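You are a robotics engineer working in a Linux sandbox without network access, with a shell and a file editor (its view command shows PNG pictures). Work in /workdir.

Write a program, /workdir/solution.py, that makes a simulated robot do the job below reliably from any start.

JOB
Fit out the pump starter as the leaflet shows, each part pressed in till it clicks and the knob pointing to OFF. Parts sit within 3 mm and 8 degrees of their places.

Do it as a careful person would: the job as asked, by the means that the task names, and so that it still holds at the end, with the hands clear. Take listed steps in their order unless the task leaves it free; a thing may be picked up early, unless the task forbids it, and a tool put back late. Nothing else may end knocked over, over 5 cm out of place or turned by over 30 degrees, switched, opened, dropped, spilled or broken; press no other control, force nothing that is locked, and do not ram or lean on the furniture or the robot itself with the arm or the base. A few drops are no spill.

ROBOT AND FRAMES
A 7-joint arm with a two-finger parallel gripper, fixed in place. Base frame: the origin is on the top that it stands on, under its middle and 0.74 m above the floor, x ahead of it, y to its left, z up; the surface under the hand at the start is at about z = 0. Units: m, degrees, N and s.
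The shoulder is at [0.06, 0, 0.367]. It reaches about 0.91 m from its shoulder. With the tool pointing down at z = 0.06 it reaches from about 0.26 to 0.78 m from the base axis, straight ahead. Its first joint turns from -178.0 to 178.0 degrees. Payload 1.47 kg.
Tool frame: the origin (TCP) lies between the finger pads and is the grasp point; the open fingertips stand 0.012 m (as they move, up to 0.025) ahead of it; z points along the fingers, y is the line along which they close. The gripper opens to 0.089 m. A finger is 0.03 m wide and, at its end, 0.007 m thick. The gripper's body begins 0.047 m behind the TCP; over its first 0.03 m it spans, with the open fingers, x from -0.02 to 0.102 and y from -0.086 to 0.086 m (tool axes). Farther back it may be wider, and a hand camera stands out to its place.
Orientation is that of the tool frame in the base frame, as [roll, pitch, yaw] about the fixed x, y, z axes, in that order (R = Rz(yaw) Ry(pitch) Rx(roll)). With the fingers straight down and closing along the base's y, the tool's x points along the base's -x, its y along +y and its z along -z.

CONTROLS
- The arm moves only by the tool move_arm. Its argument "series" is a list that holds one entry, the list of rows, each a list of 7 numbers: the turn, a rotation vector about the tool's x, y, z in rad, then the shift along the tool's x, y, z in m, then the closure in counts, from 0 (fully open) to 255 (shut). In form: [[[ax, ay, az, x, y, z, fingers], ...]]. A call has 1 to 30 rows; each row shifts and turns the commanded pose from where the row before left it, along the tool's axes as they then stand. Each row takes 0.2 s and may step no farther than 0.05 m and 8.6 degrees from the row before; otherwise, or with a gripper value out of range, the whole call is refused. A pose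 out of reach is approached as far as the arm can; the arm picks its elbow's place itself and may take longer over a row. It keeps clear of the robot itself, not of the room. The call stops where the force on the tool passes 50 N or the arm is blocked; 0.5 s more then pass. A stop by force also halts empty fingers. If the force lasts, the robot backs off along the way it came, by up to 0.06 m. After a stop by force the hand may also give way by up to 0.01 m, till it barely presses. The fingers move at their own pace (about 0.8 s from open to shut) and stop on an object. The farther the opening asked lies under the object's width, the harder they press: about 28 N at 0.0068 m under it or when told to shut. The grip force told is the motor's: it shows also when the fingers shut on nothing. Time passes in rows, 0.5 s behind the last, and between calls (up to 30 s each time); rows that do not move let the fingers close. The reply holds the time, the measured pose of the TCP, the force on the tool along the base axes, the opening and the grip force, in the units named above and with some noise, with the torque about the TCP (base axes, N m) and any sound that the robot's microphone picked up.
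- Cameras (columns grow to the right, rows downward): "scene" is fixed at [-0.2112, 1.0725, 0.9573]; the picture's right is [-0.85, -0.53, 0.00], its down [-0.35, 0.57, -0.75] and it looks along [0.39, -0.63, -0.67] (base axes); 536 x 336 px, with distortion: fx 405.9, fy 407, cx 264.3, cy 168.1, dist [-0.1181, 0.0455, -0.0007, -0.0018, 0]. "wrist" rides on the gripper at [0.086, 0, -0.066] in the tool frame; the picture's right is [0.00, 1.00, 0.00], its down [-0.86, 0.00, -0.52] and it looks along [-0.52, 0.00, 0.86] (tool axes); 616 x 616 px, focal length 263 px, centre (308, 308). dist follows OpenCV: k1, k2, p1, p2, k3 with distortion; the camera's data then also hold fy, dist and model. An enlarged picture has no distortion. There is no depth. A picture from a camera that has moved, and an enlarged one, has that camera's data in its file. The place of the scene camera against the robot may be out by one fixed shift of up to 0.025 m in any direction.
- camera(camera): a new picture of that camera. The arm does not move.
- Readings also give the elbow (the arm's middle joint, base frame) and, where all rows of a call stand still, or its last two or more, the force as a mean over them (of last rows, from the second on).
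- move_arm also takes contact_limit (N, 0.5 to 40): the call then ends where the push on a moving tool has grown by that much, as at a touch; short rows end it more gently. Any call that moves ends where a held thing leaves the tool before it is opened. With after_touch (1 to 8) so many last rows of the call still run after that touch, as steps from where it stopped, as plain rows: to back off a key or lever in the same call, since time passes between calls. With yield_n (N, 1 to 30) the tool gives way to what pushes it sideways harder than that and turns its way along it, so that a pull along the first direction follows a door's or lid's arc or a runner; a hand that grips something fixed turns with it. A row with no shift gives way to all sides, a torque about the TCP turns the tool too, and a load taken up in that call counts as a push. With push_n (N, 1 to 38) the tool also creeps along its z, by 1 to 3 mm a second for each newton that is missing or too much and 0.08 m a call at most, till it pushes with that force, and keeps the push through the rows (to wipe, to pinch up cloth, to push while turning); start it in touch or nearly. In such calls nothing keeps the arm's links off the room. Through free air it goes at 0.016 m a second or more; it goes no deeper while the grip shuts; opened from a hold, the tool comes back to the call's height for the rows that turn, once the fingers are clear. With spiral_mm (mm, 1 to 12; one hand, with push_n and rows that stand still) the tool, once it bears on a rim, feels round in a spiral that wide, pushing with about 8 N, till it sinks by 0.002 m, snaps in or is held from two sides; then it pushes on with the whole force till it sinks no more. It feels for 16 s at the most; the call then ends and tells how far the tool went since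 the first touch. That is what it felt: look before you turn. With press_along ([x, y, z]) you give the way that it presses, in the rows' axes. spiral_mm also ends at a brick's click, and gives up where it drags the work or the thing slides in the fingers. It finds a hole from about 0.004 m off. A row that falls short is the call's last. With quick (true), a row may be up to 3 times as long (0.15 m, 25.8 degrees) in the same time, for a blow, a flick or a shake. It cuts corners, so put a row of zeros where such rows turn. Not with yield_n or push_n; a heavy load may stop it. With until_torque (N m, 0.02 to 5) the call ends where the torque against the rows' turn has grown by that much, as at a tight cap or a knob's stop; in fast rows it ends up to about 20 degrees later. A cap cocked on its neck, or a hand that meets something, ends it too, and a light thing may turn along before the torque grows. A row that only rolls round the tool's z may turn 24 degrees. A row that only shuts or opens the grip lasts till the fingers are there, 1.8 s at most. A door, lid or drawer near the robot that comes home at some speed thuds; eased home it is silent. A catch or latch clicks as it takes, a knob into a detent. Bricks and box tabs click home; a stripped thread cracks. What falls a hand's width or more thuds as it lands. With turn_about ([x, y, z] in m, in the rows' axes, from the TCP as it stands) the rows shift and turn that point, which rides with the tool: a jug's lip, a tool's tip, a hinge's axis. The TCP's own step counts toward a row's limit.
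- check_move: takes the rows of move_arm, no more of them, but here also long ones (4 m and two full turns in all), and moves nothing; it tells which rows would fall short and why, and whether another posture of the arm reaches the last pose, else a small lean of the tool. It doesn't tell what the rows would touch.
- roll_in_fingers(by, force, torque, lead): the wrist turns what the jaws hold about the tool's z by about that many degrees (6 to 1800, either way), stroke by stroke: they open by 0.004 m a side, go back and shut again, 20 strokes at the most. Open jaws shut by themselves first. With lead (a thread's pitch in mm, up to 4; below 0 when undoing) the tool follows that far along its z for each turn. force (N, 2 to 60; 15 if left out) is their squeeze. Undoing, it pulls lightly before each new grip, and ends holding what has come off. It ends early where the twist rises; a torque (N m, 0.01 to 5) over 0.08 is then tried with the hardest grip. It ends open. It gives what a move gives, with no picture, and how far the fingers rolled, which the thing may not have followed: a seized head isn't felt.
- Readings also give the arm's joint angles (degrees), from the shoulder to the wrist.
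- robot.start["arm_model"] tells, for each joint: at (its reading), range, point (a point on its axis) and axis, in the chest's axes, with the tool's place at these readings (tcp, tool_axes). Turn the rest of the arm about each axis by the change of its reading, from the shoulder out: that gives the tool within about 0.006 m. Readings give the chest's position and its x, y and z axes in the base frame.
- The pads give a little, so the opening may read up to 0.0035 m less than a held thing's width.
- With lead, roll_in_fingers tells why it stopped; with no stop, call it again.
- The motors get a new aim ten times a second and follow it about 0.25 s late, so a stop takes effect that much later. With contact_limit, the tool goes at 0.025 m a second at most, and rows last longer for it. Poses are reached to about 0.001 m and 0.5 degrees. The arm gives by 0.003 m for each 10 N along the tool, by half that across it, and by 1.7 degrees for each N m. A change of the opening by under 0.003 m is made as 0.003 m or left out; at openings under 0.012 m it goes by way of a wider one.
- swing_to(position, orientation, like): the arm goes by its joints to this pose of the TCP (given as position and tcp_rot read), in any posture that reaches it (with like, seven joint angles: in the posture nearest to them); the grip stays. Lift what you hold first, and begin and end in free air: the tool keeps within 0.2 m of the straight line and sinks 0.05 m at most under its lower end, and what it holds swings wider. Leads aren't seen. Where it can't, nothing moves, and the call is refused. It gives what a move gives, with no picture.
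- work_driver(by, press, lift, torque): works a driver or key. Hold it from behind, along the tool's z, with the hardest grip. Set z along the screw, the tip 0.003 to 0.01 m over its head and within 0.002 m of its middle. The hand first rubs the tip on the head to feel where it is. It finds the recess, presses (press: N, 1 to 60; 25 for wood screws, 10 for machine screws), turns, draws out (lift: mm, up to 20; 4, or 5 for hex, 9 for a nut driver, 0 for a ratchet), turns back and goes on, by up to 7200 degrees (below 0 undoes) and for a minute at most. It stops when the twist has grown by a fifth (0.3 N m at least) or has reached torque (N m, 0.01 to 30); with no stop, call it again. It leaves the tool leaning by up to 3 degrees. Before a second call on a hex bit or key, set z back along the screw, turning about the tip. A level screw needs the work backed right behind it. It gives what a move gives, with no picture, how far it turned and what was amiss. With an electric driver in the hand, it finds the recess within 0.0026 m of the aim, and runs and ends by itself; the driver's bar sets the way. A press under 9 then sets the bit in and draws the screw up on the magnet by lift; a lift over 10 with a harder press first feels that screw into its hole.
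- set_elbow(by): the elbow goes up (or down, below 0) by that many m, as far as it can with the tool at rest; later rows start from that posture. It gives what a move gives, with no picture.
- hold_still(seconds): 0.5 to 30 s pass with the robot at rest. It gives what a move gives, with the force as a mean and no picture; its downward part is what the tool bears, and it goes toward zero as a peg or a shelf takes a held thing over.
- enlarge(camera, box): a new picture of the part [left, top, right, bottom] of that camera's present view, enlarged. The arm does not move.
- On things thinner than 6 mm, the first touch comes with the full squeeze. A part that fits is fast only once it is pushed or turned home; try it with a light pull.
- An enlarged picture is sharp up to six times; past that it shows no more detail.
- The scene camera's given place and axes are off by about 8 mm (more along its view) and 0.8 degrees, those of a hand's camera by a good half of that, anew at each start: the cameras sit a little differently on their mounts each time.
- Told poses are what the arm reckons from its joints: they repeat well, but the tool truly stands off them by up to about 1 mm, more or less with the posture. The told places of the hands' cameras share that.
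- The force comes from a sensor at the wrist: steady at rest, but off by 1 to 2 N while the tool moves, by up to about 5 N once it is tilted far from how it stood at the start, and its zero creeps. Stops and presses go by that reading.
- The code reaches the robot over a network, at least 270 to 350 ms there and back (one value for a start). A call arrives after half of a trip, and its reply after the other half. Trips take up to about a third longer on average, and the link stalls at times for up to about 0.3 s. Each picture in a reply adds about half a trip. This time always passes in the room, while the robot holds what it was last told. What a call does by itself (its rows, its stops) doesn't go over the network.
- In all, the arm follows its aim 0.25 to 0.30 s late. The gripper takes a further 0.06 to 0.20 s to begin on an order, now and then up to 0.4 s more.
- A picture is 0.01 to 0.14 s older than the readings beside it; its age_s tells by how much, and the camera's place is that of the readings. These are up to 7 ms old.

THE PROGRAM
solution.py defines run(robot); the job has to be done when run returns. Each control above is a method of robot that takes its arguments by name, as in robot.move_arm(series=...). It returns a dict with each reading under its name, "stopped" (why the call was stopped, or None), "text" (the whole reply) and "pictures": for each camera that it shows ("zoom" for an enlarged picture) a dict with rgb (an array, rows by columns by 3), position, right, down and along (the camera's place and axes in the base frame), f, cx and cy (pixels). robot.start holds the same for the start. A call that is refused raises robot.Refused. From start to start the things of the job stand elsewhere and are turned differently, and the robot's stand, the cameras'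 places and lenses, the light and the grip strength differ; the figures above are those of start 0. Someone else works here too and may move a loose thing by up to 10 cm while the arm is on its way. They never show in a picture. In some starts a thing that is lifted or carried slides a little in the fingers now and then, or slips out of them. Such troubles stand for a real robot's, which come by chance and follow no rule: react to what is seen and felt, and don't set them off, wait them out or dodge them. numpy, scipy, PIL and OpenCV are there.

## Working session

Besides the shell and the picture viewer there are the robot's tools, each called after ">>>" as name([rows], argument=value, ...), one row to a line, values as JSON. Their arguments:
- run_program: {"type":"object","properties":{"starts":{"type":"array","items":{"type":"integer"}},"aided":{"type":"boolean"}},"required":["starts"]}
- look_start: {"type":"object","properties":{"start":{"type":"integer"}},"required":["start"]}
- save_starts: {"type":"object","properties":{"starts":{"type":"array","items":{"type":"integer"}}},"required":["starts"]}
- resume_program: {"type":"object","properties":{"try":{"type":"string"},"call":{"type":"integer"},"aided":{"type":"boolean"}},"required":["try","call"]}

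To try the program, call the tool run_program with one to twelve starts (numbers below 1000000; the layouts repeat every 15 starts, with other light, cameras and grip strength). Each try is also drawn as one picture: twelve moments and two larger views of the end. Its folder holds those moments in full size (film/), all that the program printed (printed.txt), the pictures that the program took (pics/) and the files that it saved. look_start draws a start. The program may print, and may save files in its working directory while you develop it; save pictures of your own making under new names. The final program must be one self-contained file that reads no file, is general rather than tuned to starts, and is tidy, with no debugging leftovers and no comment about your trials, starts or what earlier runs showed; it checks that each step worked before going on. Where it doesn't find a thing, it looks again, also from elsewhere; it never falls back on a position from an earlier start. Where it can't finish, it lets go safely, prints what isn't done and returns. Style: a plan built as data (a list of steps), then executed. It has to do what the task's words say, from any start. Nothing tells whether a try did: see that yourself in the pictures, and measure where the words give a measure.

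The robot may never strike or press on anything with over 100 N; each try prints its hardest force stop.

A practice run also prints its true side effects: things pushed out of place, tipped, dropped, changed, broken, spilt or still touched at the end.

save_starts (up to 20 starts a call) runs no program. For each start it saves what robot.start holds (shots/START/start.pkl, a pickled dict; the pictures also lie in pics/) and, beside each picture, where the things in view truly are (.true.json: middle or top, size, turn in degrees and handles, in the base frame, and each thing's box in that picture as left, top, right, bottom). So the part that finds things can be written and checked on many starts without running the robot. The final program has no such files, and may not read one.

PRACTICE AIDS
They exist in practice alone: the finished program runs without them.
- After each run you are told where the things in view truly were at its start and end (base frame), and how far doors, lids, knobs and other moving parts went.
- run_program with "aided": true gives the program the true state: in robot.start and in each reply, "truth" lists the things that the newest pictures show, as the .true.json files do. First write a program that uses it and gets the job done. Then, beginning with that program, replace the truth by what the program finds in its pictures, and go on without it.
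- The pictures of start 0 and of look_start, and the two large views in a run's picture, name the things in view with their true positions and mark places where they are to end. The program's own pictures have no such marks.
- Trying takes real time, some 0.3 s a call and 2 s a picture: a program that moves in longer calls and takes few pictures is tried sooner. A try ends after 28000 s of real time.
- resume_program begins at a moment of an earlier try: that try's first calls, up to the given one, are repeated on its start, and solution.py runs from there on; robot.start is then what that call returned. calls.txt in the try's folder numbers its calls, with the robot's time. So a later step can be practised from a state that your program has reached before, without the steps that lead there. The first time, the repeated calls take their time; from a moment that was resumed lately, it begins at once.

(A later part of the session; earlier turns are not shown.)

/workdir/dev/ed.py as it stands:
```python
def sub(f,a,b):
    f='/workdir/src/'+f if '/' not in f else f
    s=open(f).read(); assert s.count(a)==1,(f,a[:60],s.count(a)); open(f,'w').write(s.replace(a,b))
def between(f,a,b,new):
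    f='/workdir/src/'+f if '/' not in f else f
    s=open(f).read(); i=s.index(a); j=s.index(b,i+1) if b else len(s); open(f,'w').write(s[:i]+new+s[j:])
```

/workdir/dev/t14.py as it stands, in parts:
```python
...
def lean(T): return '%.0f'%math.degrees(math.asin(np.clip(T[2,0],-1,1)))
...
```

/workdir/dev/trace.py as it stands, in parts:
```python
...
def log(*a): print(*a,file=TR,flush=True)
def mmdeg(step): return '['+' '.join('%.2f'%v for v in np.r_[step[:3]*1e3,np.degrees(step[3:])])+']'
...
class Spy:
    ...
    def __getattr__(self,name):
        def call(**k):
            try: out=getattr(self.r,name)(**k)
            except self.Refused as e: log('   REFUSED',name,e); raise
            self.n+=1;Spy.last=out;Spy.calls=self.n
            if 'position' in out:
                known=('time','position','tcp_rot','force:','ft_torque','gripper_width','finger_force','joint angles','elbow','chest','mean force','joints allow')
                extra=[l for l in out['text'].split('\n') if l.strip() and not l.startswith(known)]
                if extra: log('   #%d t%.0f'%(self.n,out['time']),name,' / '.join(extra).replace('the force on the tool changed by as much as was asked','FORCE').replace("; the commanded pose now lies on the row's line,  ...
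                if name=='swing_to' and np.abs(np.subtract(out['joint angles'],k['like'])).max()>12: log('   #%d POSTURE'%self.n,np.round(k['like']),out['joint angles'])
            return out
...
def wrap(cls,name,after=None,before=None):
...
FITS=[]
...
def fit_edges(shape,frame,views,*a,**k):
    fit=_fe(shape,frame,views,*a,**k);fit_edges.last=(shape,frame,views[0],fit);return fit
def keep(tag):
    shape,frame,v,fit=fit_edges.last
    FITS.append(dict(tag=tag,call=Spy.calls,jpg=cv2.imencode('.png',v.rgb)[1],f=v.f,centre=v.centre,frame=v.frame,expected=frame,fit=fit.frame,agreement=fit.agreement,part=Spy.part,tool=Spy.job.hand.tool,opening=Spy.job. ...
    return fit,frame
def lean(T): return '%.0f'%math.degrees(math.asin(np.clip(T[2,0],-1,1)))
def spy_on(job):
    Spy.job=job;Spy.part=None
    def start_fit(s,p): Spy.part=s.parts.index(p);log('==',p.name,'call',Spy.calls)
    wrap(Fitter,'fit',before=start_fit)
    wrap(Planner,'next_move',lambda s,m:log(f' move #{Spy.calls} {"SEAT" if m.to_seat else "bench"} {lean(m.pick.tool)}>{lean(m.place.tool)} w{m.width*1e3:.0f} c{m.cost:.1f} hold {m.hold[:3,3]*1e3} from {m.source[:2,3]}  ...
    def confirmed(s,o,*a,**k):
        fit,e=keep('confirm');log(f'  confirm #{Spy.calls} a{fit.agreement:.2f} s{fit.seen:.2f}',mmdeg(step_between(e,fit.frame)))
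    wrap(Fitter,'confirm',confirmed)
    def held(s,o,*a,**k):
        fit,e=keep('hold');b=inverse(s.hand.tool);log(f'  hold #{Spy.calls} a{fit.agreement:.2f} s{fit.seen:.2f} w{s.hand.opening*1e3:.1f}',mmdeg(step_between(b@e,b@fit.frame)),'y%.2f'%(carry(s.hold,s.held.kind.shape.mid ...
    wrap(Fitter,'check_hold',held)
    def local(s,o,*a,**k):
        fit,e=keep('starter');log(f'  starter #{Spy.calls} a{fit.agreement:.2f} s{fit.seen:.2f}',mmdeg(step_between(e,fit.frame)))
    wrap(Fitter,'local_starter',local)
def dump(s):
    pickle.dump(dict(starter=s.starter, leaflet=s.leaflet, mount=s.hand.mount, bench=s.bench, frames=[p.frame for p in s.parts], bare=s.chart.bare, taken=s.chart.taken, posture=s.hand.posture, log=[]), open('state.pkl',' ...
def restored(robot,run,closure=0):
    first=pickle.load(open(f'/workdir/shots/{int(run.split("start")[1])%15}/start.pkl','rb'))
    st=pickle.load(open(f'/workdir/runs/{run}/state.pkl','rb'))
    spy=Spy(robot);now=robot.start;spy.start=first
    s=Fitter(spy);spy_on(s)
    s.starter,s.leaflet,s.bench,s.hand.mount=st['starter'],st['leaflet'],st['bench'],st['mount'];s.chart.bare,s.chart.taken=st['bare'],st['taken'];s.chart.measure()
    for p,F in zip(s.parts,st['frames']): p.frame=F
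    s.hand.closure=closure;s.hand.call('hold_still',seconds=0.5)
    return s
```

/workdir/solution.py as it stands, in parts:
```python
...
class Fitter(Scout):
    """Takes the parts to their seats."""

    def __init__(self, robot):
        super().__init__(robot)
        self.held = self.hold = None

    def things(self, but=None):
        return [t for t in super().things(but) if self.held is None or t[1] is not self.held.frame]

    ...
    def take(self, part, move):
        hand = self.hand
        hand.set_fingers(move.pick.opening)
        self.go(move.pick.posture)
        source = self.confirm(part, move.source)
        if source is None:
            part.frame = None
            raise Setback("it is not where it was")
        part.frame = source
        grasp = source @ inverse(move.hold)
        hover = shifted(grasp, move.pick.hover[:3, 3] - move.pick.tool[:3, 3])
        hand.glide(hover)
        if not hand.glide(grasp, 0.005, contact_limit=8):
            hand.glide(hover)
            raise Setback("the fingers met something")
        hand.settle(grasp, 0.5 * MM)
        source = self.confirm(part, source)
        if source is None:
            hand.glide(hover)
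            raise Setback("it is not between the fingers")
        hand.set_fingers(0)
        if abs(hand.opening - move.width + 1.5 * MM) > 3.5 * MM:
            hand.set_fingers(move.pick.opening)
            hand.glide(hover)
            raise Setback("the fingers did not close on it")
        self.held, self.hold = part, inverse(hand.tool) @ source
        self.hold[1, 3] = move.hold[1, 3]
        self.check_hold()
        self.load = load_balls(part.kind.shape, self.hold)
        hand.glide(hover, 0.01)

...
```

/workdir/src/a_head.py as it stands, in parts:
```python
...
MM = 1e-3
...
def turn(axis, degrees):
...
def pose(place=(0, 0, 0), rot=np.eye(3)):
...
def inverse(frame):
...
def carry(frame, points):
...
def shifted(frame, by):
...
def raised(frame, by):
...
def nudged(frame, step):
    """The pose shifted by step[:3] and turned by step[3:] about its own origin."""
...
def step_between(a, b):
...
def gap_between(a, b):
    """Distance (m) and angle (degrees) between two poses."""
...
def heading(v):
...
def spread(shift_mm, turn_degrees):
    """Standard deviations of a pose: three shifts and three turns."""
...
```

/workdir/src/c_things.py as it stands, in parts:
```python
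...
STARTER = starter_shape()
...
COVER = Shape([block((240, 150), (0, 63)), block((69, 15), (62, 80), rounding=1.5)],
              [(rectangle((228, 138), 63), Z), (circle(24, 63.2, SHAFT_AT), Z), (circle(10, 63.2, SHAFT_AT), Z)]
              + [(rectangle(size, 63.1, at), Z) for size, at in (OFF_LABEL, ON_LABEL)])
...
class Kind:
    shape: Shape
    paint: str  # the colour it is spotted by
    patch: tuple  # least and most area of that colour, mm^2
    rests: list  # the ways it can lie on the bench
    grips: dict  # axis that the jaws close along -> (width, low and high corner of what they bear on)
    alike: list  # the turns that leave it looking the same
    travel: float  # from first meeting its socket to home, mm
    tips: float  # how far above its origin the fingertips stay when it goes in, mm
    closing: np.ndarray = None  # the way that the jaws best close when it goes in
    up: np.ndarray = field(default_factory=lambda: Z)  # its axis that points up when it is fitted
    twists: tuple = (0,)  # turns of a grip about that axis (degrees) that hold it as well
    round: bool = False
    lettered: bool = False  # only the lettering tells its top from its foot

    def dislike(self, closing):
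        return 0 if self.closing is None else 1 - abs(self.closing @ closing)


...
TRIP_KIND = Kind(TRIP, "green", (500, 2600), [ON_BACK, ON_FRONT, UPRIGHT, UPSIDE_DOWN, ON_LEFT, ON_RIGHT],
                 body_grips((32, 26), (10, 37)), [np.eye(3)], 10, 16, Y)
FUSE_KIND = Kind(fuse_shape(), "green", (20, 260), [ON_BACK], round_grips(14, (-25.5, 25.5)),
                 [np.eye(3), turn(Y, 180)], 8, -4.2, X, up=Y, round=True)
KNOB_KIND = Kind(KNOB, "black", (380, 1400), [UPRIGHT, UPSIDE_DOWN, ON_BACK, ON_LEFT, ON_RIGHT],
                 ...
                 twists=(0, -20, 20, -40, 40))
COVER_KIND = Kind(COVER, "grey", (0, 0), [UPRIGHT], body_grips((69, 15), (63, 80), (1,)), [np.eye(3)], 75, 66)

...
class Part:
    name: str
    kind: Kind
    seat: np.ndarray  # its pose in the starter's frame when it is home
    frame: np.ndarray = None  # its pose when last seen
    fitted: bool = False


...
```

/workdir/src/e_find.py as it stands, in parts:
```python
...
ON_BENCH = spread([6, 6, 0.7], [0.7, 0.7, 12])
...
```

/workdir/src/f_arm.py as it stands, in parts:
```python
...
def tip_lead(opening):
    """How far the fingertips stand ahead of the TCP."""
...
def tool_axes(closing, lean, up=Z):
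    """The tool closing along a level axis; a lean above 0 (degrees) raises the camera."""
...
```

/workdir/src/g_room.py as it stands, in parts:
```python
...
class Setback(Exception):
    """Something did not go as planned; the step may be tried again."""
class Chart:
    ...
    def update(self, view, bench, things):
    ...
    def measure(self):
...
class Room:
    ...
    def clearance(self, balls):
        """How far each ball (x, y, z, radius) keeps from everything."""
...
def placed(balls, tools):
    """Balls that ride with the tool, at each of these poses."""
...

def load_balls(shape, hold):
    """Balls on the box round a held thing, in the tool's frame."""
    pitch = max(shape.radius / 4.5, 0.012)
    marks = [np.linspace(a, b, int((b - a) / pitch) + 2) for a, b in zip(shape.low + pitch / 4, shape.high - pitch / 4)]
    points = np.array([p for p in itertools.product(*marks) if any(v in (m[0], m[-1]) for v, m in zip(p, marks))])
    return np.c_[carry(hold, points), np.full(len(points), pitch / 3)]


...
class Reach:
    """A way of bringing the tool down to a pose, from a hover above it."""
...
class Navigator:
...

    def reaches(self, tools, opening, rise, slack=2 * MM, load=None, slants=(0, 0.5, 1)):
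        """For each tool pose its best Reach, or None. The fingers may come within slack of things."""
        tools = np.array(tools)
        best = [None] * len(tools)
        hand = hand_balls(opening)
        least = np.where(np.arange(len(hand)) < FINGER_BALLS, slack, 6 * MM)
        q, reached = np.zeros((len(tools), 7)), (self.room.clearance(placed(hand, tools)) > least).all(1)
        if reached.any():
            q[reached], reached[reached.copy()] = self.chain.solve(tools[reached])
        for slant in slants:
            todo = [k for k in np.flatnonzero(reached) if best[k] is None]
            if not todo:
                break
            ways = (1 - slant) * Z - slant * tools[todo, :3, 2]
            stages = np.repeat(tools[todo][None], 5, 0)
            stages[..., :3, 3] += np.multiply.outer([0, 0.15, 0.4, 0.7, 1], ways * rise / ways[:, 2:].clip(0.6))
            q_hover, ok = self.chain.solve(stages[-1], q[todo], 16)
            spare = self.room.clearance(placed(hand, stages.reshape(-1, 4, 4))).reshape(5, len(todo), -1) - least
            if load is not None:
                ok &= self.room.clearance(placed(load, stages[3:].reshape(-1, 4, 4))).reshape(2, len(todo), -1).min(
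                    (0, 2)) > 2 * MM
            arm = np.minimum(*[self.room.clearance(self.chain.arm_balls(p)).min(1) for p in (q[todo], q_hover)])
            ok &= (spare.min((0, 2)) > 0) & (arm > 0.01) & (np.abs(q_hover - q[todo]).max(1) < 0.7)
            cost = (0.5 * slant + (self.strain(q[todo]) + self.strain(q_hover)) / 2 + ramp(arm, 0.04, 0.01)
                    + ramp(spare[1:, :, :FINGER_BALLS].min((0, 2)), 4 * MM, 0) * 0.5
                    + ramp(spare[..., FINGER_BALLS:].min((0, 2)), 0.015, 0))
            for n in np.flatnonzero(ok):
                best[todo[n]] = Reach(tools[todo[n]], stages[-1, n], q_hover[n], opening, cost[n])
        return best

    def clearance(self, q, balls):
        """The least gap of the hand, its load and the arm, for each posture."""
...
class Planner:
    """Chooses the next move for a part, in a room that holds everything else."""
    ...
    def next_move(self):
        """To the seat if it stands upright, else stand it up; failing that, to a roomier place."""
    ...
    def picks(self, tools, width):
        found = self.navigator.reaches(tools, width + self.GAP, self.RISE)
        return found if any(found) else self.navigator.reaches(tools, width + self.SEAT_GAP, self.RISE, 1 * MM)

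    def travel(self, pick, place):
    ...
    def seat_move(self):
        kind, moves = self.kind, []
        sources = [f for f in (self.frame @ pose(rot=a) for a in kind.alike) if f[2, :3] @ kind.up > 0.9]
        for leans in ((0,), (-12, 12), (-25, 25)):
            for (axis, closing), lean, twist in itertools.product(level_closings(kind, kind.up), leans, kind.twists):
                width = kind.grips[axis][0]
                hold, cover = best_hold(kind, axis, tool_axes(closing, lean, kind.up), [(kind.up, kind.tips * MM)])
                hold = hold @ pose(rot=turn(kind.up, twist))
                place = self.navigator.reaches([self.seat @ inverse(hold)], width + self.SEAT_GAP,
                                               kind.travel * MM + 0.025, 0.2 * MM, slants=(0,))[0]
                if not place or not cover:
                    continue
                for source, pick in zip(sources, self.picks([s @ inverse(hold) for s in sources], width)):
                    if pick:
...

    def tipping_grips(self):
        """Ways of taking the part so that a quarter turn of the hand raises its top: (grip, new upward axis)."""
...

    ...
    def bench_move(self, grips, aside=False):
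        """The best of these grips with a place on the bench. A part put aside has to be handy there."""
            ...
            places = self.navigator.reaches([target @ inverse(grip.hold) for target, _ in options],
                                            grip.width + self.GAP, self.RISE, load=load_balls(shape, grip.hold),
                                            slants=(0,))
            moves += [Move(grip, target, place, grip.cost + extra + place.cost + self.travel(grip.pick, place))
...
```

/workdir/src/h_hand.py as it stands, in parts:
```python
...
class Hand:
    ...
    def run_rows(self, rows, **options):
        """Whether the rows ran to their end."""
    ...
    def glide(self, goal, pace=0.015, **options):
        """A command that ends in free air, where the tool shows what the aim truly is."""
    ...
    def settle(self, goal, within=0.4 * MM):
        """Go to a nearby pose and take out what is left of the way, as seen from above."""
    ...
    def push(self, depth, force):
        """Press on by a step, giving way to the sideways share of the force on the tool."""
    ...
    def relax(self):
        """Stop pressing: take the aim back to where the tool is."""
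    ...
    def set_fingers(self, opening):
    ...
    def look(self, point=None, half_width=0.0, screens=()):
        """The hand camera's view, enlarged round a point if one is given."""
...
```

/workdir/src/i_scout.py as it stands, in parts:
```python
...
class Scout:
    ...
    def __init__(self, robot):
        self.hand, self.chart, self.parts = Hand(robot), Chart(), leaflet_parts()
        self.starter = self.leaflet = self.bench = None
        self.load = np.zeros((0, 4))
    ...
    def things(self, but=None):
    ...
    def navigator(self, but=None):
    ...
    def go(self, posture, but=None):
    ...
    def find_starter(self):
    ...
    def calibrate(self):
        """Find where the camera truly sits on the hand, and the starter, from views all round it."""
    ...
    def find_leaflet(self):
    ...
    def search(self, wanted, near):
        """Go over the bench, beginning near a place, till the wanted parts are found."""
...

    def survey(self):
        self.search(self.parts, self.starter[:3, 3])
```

```bash
cd /workdir/dev; python3 - <<'EOF'
from ed import *
sub('g_room.py','''    def reaches(self, tools, opening, rise, slack=2 * MM, load=None, slants=(0, 0.5, 1)):
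        """For each tool pose its best Reach, or None. The fingers may come within slack of things."""
''','''    def reaches(self, tools, opening, rise, slack=2 * MM, loads=None, slants=(0, 0.5, 1)):
        """For each tool pose its best Reach, or None.

        The fingers may come within slack of things. loads are the balls of what is held at each pose.
        """
''')
sub('g_room.py','''            if load is not None:
                ok &= self.room.clearance(placed(load, stages[3:].reshape(-1, 4, 4))).reshape(2, len(todo), -1).min(
                    (0, 2)) > 2 * MM
''','''            if loads is not None:
                lifts = np.pad(stages[..., :3, 3] - tools[todo, :3, 3], ((0, 0), (0, 0), (0, 1)))
                gaps = self.room.clearance(loads[todo] + lifts[:, :, None])
                ok &= (gaps[1:] >= np.minimum(gaps[0], 3 * MM) - 0.1 * MM).all((0, 2))
''')
sub('g_room.py','''        found = self.navigator.reaches(tools, width + self.GAP, self.RISE)
        return found if any(found) else self.navigator.reaches(tools, width + self.SEAT_GAP, self.RISE, 1 * MM)
''','''        loads = np.array([load_balls(self.kind.shape, self.frame)] * len(tools))
        found = self.navigator.reaches(tools, width + self.GAP, self.RISE, loads=loads)
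        return found if any(found) else self.navigator.reaches(tools, width + self.SEAT_GAP, self.RISE, MM, loads)
''')
sub('g_room.py','''                                            grip.width + self.GAP, self.RISE, load=load_balls(shape, grip.hold),
                                            slants=(0,))''','''                                            grip.width + self.GAP, self.RISE, slants=(0,))''')
sub('g_room.py','''"""Balls on the box round a held thing, in the tool's frame."""''','''"""Balls on the box round a thing that has this pose."""''')
sub('g_room.py','def load_balls(shape, hold):','def load_balls(shape, frame):')
sub('g_room.py','return np.c_[carry(hold, points), np.full','return np.c_[carry(frame, points), np.full')
sub('g_room.py','((0,), (-12, 12), (-25, 25))','((0,), (-12, 12), (-25, 25), (-38, 38))')
sub('g_room.py','kind.travel * MM + 0.025, 0.2 * MM','(kind.travel + kind.headroom) * MM, 0.2 * MM')
sub('g_room.py','''    def tipping_grips(self):''','''    def press_reach(self):
        """How to set the fingertips on the top of a part that stands in its socket."""
        kind, up = self.kind, self.kind.up
        top = up * (kind.shape.solids[0].corners @ up).max() if kind.straddle else up * (kind.shape.corners @ up).max()
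        closings = [X, -X] if kind.straddle else [turn(up, a) @ X for a in range(0, 360, 30)]
        rots = [tool_axes(closing, 0, up) for closing in closings]
        tools = [self.seat @ pose(top - rot[:, 2] * tip_lead(kind.straddle), rot) for rot in rots]
        found = self.navigator.reaches(tools, kind.straddle, kind.travel * MM + 0.025, 0.2 * MM, slants=(0,))
        reach = min(filter(None, found), key=lambda r: r.cost + self.travel(r, r), default=None)
        if not reach:
            raise Setback("there is no room to press on it")
        return reach

    def tipping_grips(self):''')
sub('c_things.py','''    round: bool = False
''','''    headroom: float = 25  # how far above its socket it is brought along, mm
    straddle: float = 0.0  # the opening at which the fingertips press on it
    round: bool = False
''')
sub('c_things.py','[np.eye(3)], 75, 66)','[np.eye(3)], 7, 66,\n                  headroom=93)')
sub('c_things.py','[np.eye(3)], 10, 16, Y)','[np.eye(3)], 10, 16, Y, straddle=16 * MM)')
sub('c_things.py','[np.eye(3), turn(Y, 180)], 8, -4.2','[np.eye(3), turn(Y, 180)], 10, -4.2')
sub('c_things.py','''    fitted: bool = False
''','''    in_socket: bool = False
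    clicked: bool = False
    fitted: bool = False
''')
EOF
cat > ../src/j_job.py <<'EOF'
# ---------------------------------------------------------------------------------------------
# The job
# ---------------------------------------------------------------------------------------------

UNMOVED = spread(0.05, 0.05)
JUST_GRIPPED = spread([2, 2, 0.4], [0.5, 0.5, 5])
IN_FINGERS = spread([3, 0.3, 3], [0.5, 8, 0.5])  # along the tool's axes
SLIGHTLY = spread([1, 1, 0.5], [0.15, 0.15, 0.3])
IN_SOCKET = spread([0.5, 0.5, 3], [2, 2, 2])
RIM_FORCE, FULL_FORCE = 9.0, 46.0


class Fitter(Scout):
    """Takes the parts to their seats."""

    def __init__(self, robot):
        super().__init__(robot)
        self.held = self.grip = None

    def planner(self, part, frame=None):
        return Planner(self.navigator(part), self.hand.posture, part.kind, part.frame if frame is None else frame,
                       self.starter @ part.seat)

    def view_of(self, part, frame):
        shape = part.kind.shape
        screens = [thing for thing in self.things(part) if thing[0] is not COVER]
        return self.hand.look(carry(frame, shape.middle), shape.radius + 0.02, screens)

    def confirm(self, part, expected):
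        """The part's pose from the present view; it has to rest about where it is expected."""
        fit = fit_edges(part.kind.shape, expected, [self.view_of(part, expected)], ON_BENCH, (4, 2, 1, 0.6))
        if fit.agreement < 0.55 or fit.seen < 0.3:
            self.lose(part)
            raise Setback("it is not where it was")
        part.frame = fit.frame
        return fit.frame

    def lose(self, part):
        self.last_seen, part.frame, part.in_socket = carry(part.frame, part.kind.shape.middle), None, False

    def keep_hold(self, hold):
        self.grip.hold, self.load = hold, load_balls(self.held.kind.shape, hold)

    def first_hold(self, part, source):
        """The part's pose in the fingers that have just shut on it, while the bench still bears it."""
        view = self.view_of(part, source)
        shut = view.tool @ self.grip.hold
        if gap_between(source, shut)[1] < 3:
            guesses, leeway = [shifted(shut, (source - shut)[2, 3] * Z)], JUST_GRIPPED
        else:
            guesses, leeway = [nudged(source, step_between(source, shut) * k / 3) for k in range(4)], spread(3, 6)
        fits = [fit_edges(part.kind.shape, guess, [view], leeway, (3, 1.5, 0.7)) for guess in guesses]
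        fit = max(fits, key=lambda f: f.agreement)
        if fit.agreement > 0.45:
            self.keep_hold(inverse(view.tool) @ fit.frame)

    def check_hold(self):
        """See that the part is still in the fingers, and follow it if it has slid."""
        hand, part = self.hand, self.held
        if hand.opening < self.grip.width - 5 * MM:
            raise Setback("it has slipped out of the fingers")
        view, shape = self.view_of(part, hand.tool @ self.grip.hold), part.kind.shape
        expected, axes = view.tool @ self.grip.hold, view.tool[:3, :3]
        stay = fit_edges(shape, expected, [view], UNMOVED, (0.7,))
        if stay.agreement > 0.85:
            return
        pivots = [view.tool @ pose(rot=turn(Y, a)) @ self.grip.hold for a in (0, -8, 8)]
        fits = [fit_edges(shape, raised(guess, -drop * MM), [view], IN_FINGERS, (3, 1.5, 0.7), axes=axes)
                for guess in pivots for drop in (0, 4, 8)]
        fit = max(fits, key=lambda f: f.agreement - 10 * gap_between(expected, f.frame)[0])
        if fit.agreement > max(stay.agreement + 0.15, 0.5):
            self.keep_hold(inverse(view.tool) @ fit.frame)
        elif stay.agreement < 0.3:
            raise Setback("it has shifted in the fingers")

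    def take(self, part, grip):
        hand = self.hand
        hand.set_fingers(grip.pick.opening)
        self.go(grip.pick.posture)
        source = self.confirm(part, grip.source)
        far, angle = gap_between(source, grip.source)
        if far > 5 * MM or angle > 8:
            raise Setback("it lies a little differently")
        grasp = source @ inverse(grip.source) @ grip.pick.tool
        hover = shifted(grasp, (grip.pick.hover - grip.pick.tool)[:3, 3])
        hand.glide(hover)
        if not hand.glide(grasp, 0.005, contact_limit=8):
            hand.glide(hover)
            raise Setback("the fingers met something")
        hand.set_fingers(0)
        skew = math.radians(gap_between(grasp @ grip.hold, source)[1])
        if not -4 * MM < hand.opening - grip.width < 2 * MM + 0.03 * math.sin(skew):
            hand.set_fingers(grip.pick.opening)
            hand.glide(hover)
            self.lose(part)
            raise Setback("the fingers did not close on it")
        self.held, self.grip = part, copy.copy(grip)
        self.keep_hold(grip.hold)
        self.first_hold(part, source)
        part.frame = None
        if not hand.glide(hover, 0.01):
            raise Setback("it did not come up freely")

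    def let_go(self, frame, place):
        """Open the fingers on a part that is left in this pose, and rise from it."""
        hand, self.held.frame = self.hand, frame
        self.held, self.load = None, np.zeros((0, 4))
        hand.set_fingers(place.opening)
        hand.glide(shifted(hand.aim, (place.hover - place.tool)[:3, 3]), 0.01)

    def put_down(self, move):
        hand, part = self.hand, self.held
        for _ in range(3):
            self.go(move.place.posture)
            self.check_hold()
            down = move.target @ inverse(self.grip.hold)
            if gap_between(down, move.place.tool)[1] < 5:
                break
            move = self.move_from_hand(move.target) or move
        hand.glide(raised(down, 0.03))
        if hand.glide(raised(down, 0.004), 0.005, contact_limit=8):
            hand.glide(raised(down, -0.003), 0.6 * MM, contact_limit=3)
        self.let_go(move.target, move.place)

    def move_from_hand(self, like):
        """A place on the bench for the held part, where it lies as it does in that pose."""
        planner, here = self.planner(self.held, like), self.hand
        self.grip.pick = Reach(here.tool, here.tool, here.posture, here.opening, 0)
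        return planner.bench_move([(self.grip, planner.up)])

    def socket_of(self, part):
        """The part's seat, as the camera sees the starter from here."""
        hand, seat = self.hand, self.starter @ part.seat
        screens = [(p.kind.shape, p.frame) for p in self.parts if p.frame is not None and p.kind is not COVER_KIND]
        if part.kind is not COVER_KIND:
            screens.append((part.kind.shape, hand.tool @ self.grip.hold))
        view = hand.look(seat[:3, 3], 0.2 if part.kind is COVER_KIND else 0.11, screens)
        fit = fit_edges(STARTER, self.starter, [view], SLIGHTLY, (1.5, 0.8, 0.5))
        return fit.frame @ part.seat if fit.agreement > 0.6 else seat

    def press(self, home, rim):
        """Push straight down till it clicks, and tell whether it did.

        Gives up at the full force, or at a light one while the tool is still above the height rim.
        """
        hand = self.hand
        rest, clicks = hand.force, hand.clicks
        for _ in range(60):
            force, left = hand.force - rest, (hand.tool - home)[2, 3]
            spare = (RIM_FORCE if left > rim else FULL_FORCE) - np.linalg.norm(force)
            if hand.clicks > clicks or spare < 1.5 or left < -3.5 * MM:
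                break
            if not hand.push(np.clip(spare / 3.2, 0.5, 2.5) * MM, force):
                break
        hand.relax()
        return hand.clicks > clicks

    def feel_for_socket(self):
        hand = self.hand
        hand.run_rows([np.zeros(6)] * 5, push_n=10, spiral_mm=3, press_along=(-hand.tool[2, :3]).tolist())
        hand.aim = raised(hand.tool, -0.45 * MM * max(hand.force[2], 0))
        hand.relax()

    def insert(self, move):
        hand, part = self.hand, self.held
        travel = part.kind.travel * MM
        rim, clicks = travel - 2.5 * MM, hand.clicks
        self.go(move.place.posture)
        self.check_hold()
        seat = self.starter @ part.seat
        if gap_between(seat @ inverse(self.grip.hold), move.place.tool)[1] > 10:
            raise Setback("it has turned too far in the fingers")
        hand.glide(raised(seat @ inverse(self.grip.hold), (move.place.hover - move.place.tool)[2, 3]))
        for attempt in range(3):
            if not hand.glide(raised(seat @ inverse(self.grip.hold), travel + 5 * MM), 0.005, contact_limit=8):
                break
            self.check_hold()
            seat = self.socket_of(part)
            home = seat @ inverse(self.grip.hold)
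            hand.settle(raised(home, travel + 2.5 * MM))
            self.press(home, rim)
            if attempt and (hand.tool - home)[2, 3] > rim:
                self.feel_for_socket()
                self.press(home, rim)
            if hand.clicks > clicks or (hand.tool - home)[2, 3] < rim + 4 * MM * (part.kind is FUSE_KIND):
                part.in_socket, part.clicked = True, hand.clicks > clicks
                return self.let_go(hand.tool @ self.grip.hold, move.place)
        hand.glide(raised(hand.tool, part.kind.headroom * MM))
        raise Setback("it does not find its socket")

    def press_in(self, part):
        """Press with the fingertips on a part that stands in its socket."""
        hand, reach = self.hand, self.planner(part).press_reach()
        hand.set_fingers(reach.opening)
        self.go(reach.posture)
        hand.glide(reach.hover)
        hand.settle(raised(reach.tool, (part.kind.travel + 4) * MM))
        part.clicked |= self.press(reach.tool, (part.kind.travel + 1) * MM)
        part.frame = raised(self.starter @ part.seat, (hand.tool - reach.tool)[2, 3])
        hand.glide(reach.hover, 0.01)
        hand.set_fingers(0.06)

    def inspect(self, part):
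        """See how a part stands in its socket; it is fitted once it has clicked and is seen at its seat."""
        seat, shape = self.starter @ part.seat, part.kind.shape
        view = self.view_of(part, seat)
        fits = [fit_edges(shape, raised(seat, z * MM), [view], IN_SOCKET, (2, 1, 0.6))
                for z in np.arange(0, part.kind.travel + 3, 3)]
        fit = max(fits, key=lambda f: f.agreement)
        far, angle = gap_between(seat, fit.frame)
        part.fitted = part.clicked and far < 2.5 * MM and angle < 6
        if part.fitted:
            part.frame = seat
        return fit

    def advance(self, part):
        """Take the part one move nearer to being fitted."""
        if part.frame is None:
            self.search([part], self.last_seen)
        if part.frame is None:
            raise Setback("it is not to be found")
        if part.in_socket:
            self.press_in(part)
        else:
            move = self.planner(part).next_move()
            self.take(part, move.grip)
            self.insert(move) if move.to_seat else self.put_down(move)
        if part.in_socket:
            self.inspect(part)

    def recover(self):
        """After a setback: set down what is still held, and note what was lost."""
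        hand, part = self.hand, self.held
        if part is None:
            return
        part_pose = hand.tool @ self.grip.hold
        if hand.opening < self.grip.width - 5 * MM:
            part.frame, self.held, self.load = part_pose, None, np.zeros((0, 4))
            self.lose(part)
        else:
            self.put_down(self.move_from_hand(part_pose))


EOF
python3 - <<'EOF'
from ed import *
sub('i_scout.py','self.starter = self.leaflet = self.bench = None','self.starter = self.leaflet = self.bench = self.last_seen = None')
sub('i_scout.py','''    def survey(self):
''','''    def survey(self):
        self.last_seen = self.starter[:3, 3]
''')
s=open('trace.py').read()
i=s.index('def spy_on');j=s.index('def dump')
s=s[:i]+'''def spy_on(job):
    Spy.job=job;Spy.part=None;h=job.hand
    def start_adv(s,p):
        k=s.parts.index(p)
        if k!=Spy.part: log('==',p.name,'call',Spy.calls)
        Spy.part=k;CHECK.append((Spy.calls,k,snapshot(s)))
    wrap(Fitter,'advance',before=start_adv)
    wrap(Planner,'next_move',lambda s,m:log(f' move #{Spy.calls} {"SEAT" if m.to_seat else "bench"} {lean(m.grip.pick.tool)}>{lean(m.place.tool)} w{m.grip.width*1e3:.0f} skew{gap_between(m.grip.pick.tool@m.grip.hold,m.grip.source)[1]:.0f} c{m.cost:.1f} from {m.grip.source[:2,3]} to {m.target[:2,3]}'))
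    def after(name,fn):
        old=getattr(Fitter,name)
        def new(self,*a,**k):
            ALL.clear();before=self.grip and self.grip.hold
            try: return old(self,*a,**k)
            finally:
                if ALL: fn(self,before)
        setattr(Fitter,name,new)
    def best(tag):
        fit_edges.last=max(ALL,key=lambda a:a[3].agreement);fit,e=keep(tag);return f'  {tag} #{Spy.calls} a{fit.agreement:.2f} s{fit.seen:.2f}',fit,e
    def world(tag):
        def fn(s,b):
            t,fit,e=best(tag)
            if tag=='inspect': e=s.starter@s.parts[Spy.part].seat
            log(t,mmdeg(step_between(e,fit.frame)))
        return fn
    def hold(tag):
        def fn(s,b):
            a0=ALL[0][3].agreement;t,fit,e=best(tag);log(t,f'a0 {a0:.2f} w{h.opening*1e3:.1f}',mmdeg(step_between(b,s.grip.hold)) if b is not s.grip.hold else 'same')
        return fn
    after('confirm',world('confirm'));after('socket_of',world('starter'));after('inspect',world('inspect'));after('first_hold',hold('first'));after('check_hold',hold('hold'))
    def pressing(s,home,rim): Spy.home=home;Spy.rest=h.force;Spy.steps=[];log('  press #%d from'%Spy.calls,mmdeg(step_between(home,h.tool)))
    def pushed(s,o,*a):
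        f=h.force-Spy.rest;Spy.steps.append('%.1f:%.0f'%((h.tool-Spy.home)[2,3]*1e3,f[2])+('(%.0f)'%np.hypot(*f[:2]) if np.hypot(*f[:2])>4 else '')+('*' if 'heard' in Spy.last['text'] else ''))
    wrap(Hand,'push',pushed)
    wrap(Fitter,'press',lambda s,o,home,rim:log('    ',*Spy.steps,'->','CLICK' if o else 'none',mmdeg(step_between(home,h.tool)),'F',h.force-Spy.rest),pressing)
CHECK=[]
def snapshot(s):
    return pickle.dumps(dict(starter=s.starter,leaflet=s.leaflet,bench=s.bench,last_seen=s.last_seen,hand={k:getattr(s.hand,k) for k in ('mount','offset','camera','closure','aim','posture')},parts=[{k:getattr(p,k) for k in ('frame','in_socket','clicked','fitted')} for p in s.parts],bare=np.packbits(s.chart.bare),taken=np.packbits(s.chart.taken)))
def revive(s,blob):
    st=pickle.loads(blob);s.starter,s.leaflet,s.bench,s.last_seen=st['starter'],st['leaflet'],st['bench'],st['last_seen'];vars(s.hand).update(st['hand'])
    for p,d in zip(s.parts,st['parts']): vars(p).update(d)
    sh=s.chart.grid.shape;s.chart.bare,s.chart.taken=[np.unpackbits(st[k])[:sh[0]*sh[1]].reshape(sh).astype(bool) for k in ('bare','taken')];s.chart.measure()
def resumed(robot,run,call):
    first=pickle.load(open(f'/workdir/runs/{run}/first.pkl','rb'));spy=Spy(robot);spy.start=first;spy.n=Spy.calls=call
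    s=Fitter(spy);revive(s,[c for c in pickle.load(open(f'/workdir/runs/{run}/check.pkl','rb')) if c[0]==call][-1][2]);s.hand.call('hold_still',seconds=0.5);return s
def save_all(s):
    pickle.dump(FITS,open('fits.pkl','wb'));pickle.dump(CHECK,open('check.pkl','wb'));pickle.dump(s.hand.robot.start,open('first.pkl','wb'))
'''
s=s.replace("fit_edges.last=(shape,frame,views[0],fit);return fit","ALL.append((shape,frame,views[0],fit));del ALL[:-40];return fit").replace("FITS=[]","FITS=[];ALL=[]")
s=s.replace("tool=Spy.job.hand.tool","tool=v.tool").replace("cv2.imencode('.png',v.rgb)","cv2.imencode('.jpg',v.rgb,[1,97])")
s=s.replace("                if extra: log(","                extra=[l for l in extra if not l.startswith('heard: snap') and not ('changed by as much' in l and k.get('contact_limit')==3)]\n                if extra: log(")
open('trace.py','w').write(s)
EOF
cat > e8.py <<'EOF'
RESUME=None
def run(robot):
    s=resumed(robot,*RESUME) if RESUME else Fitter(Spy(robot))
    spy_on(s)
    try:
        if not RESUME: s.find_starter(); s.calibrate(); s.find_leaflet(); s.survey(); log('offset',s.hand.offset*1e3,s.hand.camera[:3,3]*1e3,'starter',s.starter[:3,3]*1e3,heading(s.starter[:3,0]),'missing',[p.name for p in s.parts if p.frame is None])
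        for p in s.parts:
            for k in range(8):
                if p.fitted: break
                try: s.advance(p)
                except Setback as e:
                    log('  SETBACK',e);print(p.name,e);s.recover()
            if not p.fitted: print('NOT FITTED',p.name)
    finally:
        save_all(s)
EOF
./mk.sh trace.py e8.py; python3 t14.py 009_start0 | tail -3
```

```text
   red link p -14>-15 w30 k12 c3.6 r11 d0.17 | -30>60 w30 k0 c3.6 r25 d0.05 | 0>-0 w14 k0 c1.5 r31 d0.21 t4.9
   cover      -14>-15 w15 k24 c2.9 r31 d0.06 | -12>-12 w15 k0 c2.1 r13 d0.25 t7.7
   knob       12>12 w26 k0 c3.9 r12 d0.12 t0.9
```

>>> run_program(starts=[1])

```text
start 1: the program ran to its end; ended at 1184 s after 857 calls; force stops 0; side effects: none; picture: runs/015_start1/film.png
truly, at the start (base frame, m): black start capacitor middle [0.644, -0.294, 0.018], turned -42.0 degrees; silver run capacitor middle [0.56, -0.233, 0.014], turned 1.0 degrees; orange plug-in relay middle [0.617, -0.033, 0.011], turned -76.0 degrees; green overload trip middle [0.707, -0.462, 0.013], turned -69.0 degrees; cartridge fuse middle [0.599, -0.14, 0.007], turned 47.0 degrees; cartridge fuse middle [0.763, -0.236, 0.007], turned 88.0 degrees; red link plug middle [0.463, -0.151, 0.007], turned -24.0 degrees; yellow link plug middle [0.643, -0.216, 0.007], turned -38.0 degrees; blue link plug middle [0.582, -0.39, 0.007], turned 131.0 degrees; clear starter cover middle [0.126, -0.333, 0.04], turned 160.0 degrees; black pointer knob middle [0.309, -0.166, 0.008], turned 66.0 degrees
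truly, at the end (base frame, m): black start capacitor middle [0.504, -0.306, 0.04], turned 58.0 degrees; silver run capacitor middle [0.448, -0.306, 0.037], turned 56.0 degrees; orange plug-in relay middle [0.395, -0.306, 0.034], turned 0.0 degrees; green overload trip middle [0.339, -0.306, 0.033], turned 180.0 degrees; cartridge fuse middle [0.514, -0.24, 0.023], turned 0.0 degrees; cartridge fuse middle [0.478, -0.24, 0.023], turned 180.0 degrees; red link plug middle [0.437, -0.239, 0.026], turned 0.0 degrees; yellow link plug middle [0.403, -0.239, 0.026], turned 0.0 degrees; blue link plug middle [0.369, -0.239, 0.026], turned 0.0 degrees; clear starter cover middle [0.42, -0.27, 0.054], turned 180.0 degrees; black pointer knob middle [0.329, -0.241, 0.085], turned 180.0 degrees; pump starter leaflet middle [0.42, -0.559, 0.133], turned 180.0 degrees
NOT FITTED second fuse
```

```bash
cd /workdir; wc -l src/*.py; ls runs | tail -5; cat dev/mk.sh; cat dev/e8.py; cat dev/trace.py
```

```text
   91 src/a_head.py
   86 src/b_shapes.py
  165 src/c_things.py
  192 src/d_view.py
  274 src/e_find.py
  123 src/f_arm.py
  410 src/g_room.py
  122 src/h_hand.py
  207 src/i_scout.py
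  243 src/j_job.py
 1913 total
011_start1
012_start1
013_start1
014_start1
015_start1
#!/bin/bash
cd /workdir; cat src/[a-z]_*.py ${@/#/dev/} > solution.py; python3 -m py_compile solution.py
RESUME=None
def run(robot):
    s=resumed(robot,*RESUME) if RESUME else Fitter(Spy(robot))
    spy_on(s)
    try:
        if not RESUME: s.find_starter(); s.calibrate(); s.find_leaflet(); s.survey(); log('offset',s.hand.offset*1e3,s.hand.camera[:3,3]*1e3,'starter',s.starter[:3,3]*1e3,heading(s.starter[:3,0]),'missing',[p.name for p in s.parts if p.frame is None])
        for p in s.parts:
            for k in range(8):
                if p.fitted: break
                try: s.advance(p)
                except Setback as e:
                    log('  SETBACK',e);print(p.name,e);s.recover()
            if not p.fitted: print('NOT FITTED',p.name)
    finally:
        save_all(s)
import pickle, time, json as _json
from PIL import Image as _Image
TR=open('trace.txt','w')
def log(*a): print(*a,file=TR,flush=True)
def mmdeg(step): return '['+' '.join('%.2f'%v for v in np.r_[step[:3]*1e3,np.degrees(step[3:])])+']'
np.set_printoptions(precision=2,suppress=True,linewidth=200)
class Spy:
    def __init__(self,robot): self.r,self.start,self.Refused,self.n=robot,robot.start,robot.Refused,0
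    def __getattr__(self,name):
        def call(**k):
            try: out=getattr(self.r,name)(**k)
            except self.Refused as e: log('   REFUSED',name,e); raise
            self.n+=1;Spy.last=out;Spy.calls=self.n
            if 'position' in out:
                known=('time','position','tcp_rot','force:','ft_torque','gripper_width','finger_force','joint angles','elbow','chest','mean force','joints allow')
                extra=[l for l in out['text'].split('\n') if l.strip() and not l.startswith(known)]
                extra=[l for l in extra if not l.startswith('heard: snap') and not ('changed by as much' in l and k.get('contact_limit')==3)]
                if extra: log('   #%d t%.0f'%(self.n,out['time']),name,' / '.join(extra).replace('the force on the tool changed by as much as was asked','FORCE').replace("; the commanded pose now lies on the row's line, as far along as the tool got",'')[:260],'F',out['force'])
                if name=='swing_to' and np.abs(np.subtract(out['joint angles'],k['like'])).max()>12: log('   #%d POSTURE'%self.n,np.round(k['like']),out['joint angles'])
            return out
        return call
def wrap(cls,name,after=None,before=None):
    old=getattr(cls,name)
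    def new(self,*a,**k):
        if before: before(self,*a,**k)
        out=old(self,*a,**k)
        if after: after(self,out,*a,**k)
        return out
    setattr(cls,name,new)
FITS=[];ALL=[]
_fe=fit_edges
def fit_edges(shape,frame,views,*a,**k):
    fit=_fe(shape,frame,views,*a,**k);ALL.append((shape,frame,views[0],fit));del ALL[:-40];return fit
def keep(tag):
    shape,frame,v,fit=fit_edges.last
    FITS.append(dict(tag=tag,call=Spy.calls,jpg=cv2.imencode('.jpg',v.rgb,[1,97])[1],f=v.f,centre=v.centre,frame=v.frame,expected=frame,fit=fit.frame,agreement=fit.agreement,part=Spy.part,tool=v.tool,opening=Spy.job.hand.opening))
    return fit,frame
def lean(T): return '%.0f'%math.degrees(math.asin(np.clip(T[2,0],-1,1)))
def spy_on(job):
    Spy.job=job;Spy.part=None;h=job.hand
    def start_adv(s,p):
        k=s.parts.index(p)
        if k!=Spy.part: log('==',p.name,'call',Spy.calls)
        Spy.part=k;CHECK.append((Spy.calls,k,snapshot(s)))
    wrap(Fitter,'advance',before=start_adv)
    wrap(Planner,'next_move',lambda s,m:log(f' move #{Spy.calls} {"SEAT" if m.to_seat else "bench"} {lean(m.grip.pick.tool)}>{lean(m.place.tool)} w{m.grip.width*1e3:.0f} skew{gap_between(m.grip.pick.tool@m.grip.hold,m.grip.source)[1]:.0f} c{m.cost:.1f} from {m.grip.source[:2,3]} to {m.target[:2,3]}'))
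    def after(name,fn):
        old=getattr(Fitter,name)
        def new(self,*a,**k):
            ALL.clear();before=self.grip and self.grip.hold
            try: return old(self,*a,**k)
            finally:
                if ALL: fn(self,before)
        setattr(Fitter,name,new)
    def best(tag):
        fit_edges.last=max(ALL,key=lambda a:a[3].agreement);fit,e=keep(tag);return f'  {tag} #{Spy.calls} a{fit.agreement:.2f} s{fit.seen:.2f}',fit,e
    def world(tag):
        def fn(s,b):
            t,fit,e=best(tag)
            if tag=='inspect': e=s.starter@s.parts[Spy.part].seat
            log(t,mmdeg(step_between(e,fit.frame)))
        return fn
    def hold(tag):
        def fn(s,b):
            a0=ALL[0][3].agreement;t,fit,e=best(tag);log(t,f'a0 {a0:.2f} w{h.opening*1e3:.1f}',mmdeg(step_between(b,s.grip.hold)) if b is not s.grip.hold else 'same')
        return fn
    after('confirm',world('confirm'));after('socket_of',world('starter'));after('inspect',world('inspect'));after('first_hold',hold('first'));after('check_hold',hold('hold'))
    def pressing(s,home,rim): Spy.home=home;Spy.rest=h.force;Spy.steps=[];log('  press #%d from'%Spy.calls,mmdeg(step_between(home,h.tool)))
    def pushed(s,o,*a):
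        f=h.force-Spy.rest;Spy.steps.append('%.1f:%.0f'%((h.tool-Spy.home)[2,3]*1e3,f[2])+('(%.0f)'%np.hypot(*f[:2]) if np.hypot(*f[:2])>4 else '')+('*' if 'heard' in Spy.last['text'] else ''))
    wrap(Hand,'push',pushed)
    wrap(Fitter,'press',lambda s,o,home,rim:log('    ',*Spy.steps,'->','CLICK' if o else 'none',mmdeg(step_between(home,h.tool)),'F',h.force-Spy.rest),pressing)
CHECK=[]
def snapshot(s):
    return pickle.dumps(dict(starter=s.starter,leaflet=s.leaflet,bench=s.bench,last_seen=s.last_seen,hand={k:getattr(s.hand,k) for k in ('mount','offset','camera','closure','aim','posture')},parts=[{k:getattr(p,k) for k in ('frame','in_socket','clicked','fitted')} for p in s.parts],bare=np.packbits(s.chart.bare),taken=np.packbits(s.chart.taken)))
def revive(s,blob):
    st=pickle.loads(blob);s.starter,s.leaflet,s.bench,s.last_seen=st['starter'],st['leaflet'],st['bench'],st['last_seen'];vars(s.hand).update(st['hand'])
    for p,d in zip(s.parts,st['parts']): vars(p).update(d)
    sh=s.chart.grid.shape;s.chart.bare,s.chart.taken=[np.unpackbits(st[k])[:sh[0]*sh[1]].reshape(sh).astype(bool) for k in ('bare','taken')];s.chart.measure()
def resumed(robot,run,call):
    first=pickle.load(open(f'/workdir/runs/{run}/first.pkl','rb'));spy=Spy(robot);spy.start=first;spy.n=Spy.calls=call
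    s=Fitter(spy);revive(s,[c for c in pickle.load(open(f'/workdir/runs/{run}/check.pkl','rb')) if c[0]==call][-1][2]);s.hand.call('hold_still',seconds=0.5);return s
def save_all(s):
    pickle.dump(FITS,open('fits.pkl','wb'));pickle.dump(CHECK,open('check.pkl','wb'));pickle.dump(s.hand.robot.start,open('first.pkl','wb'))
```

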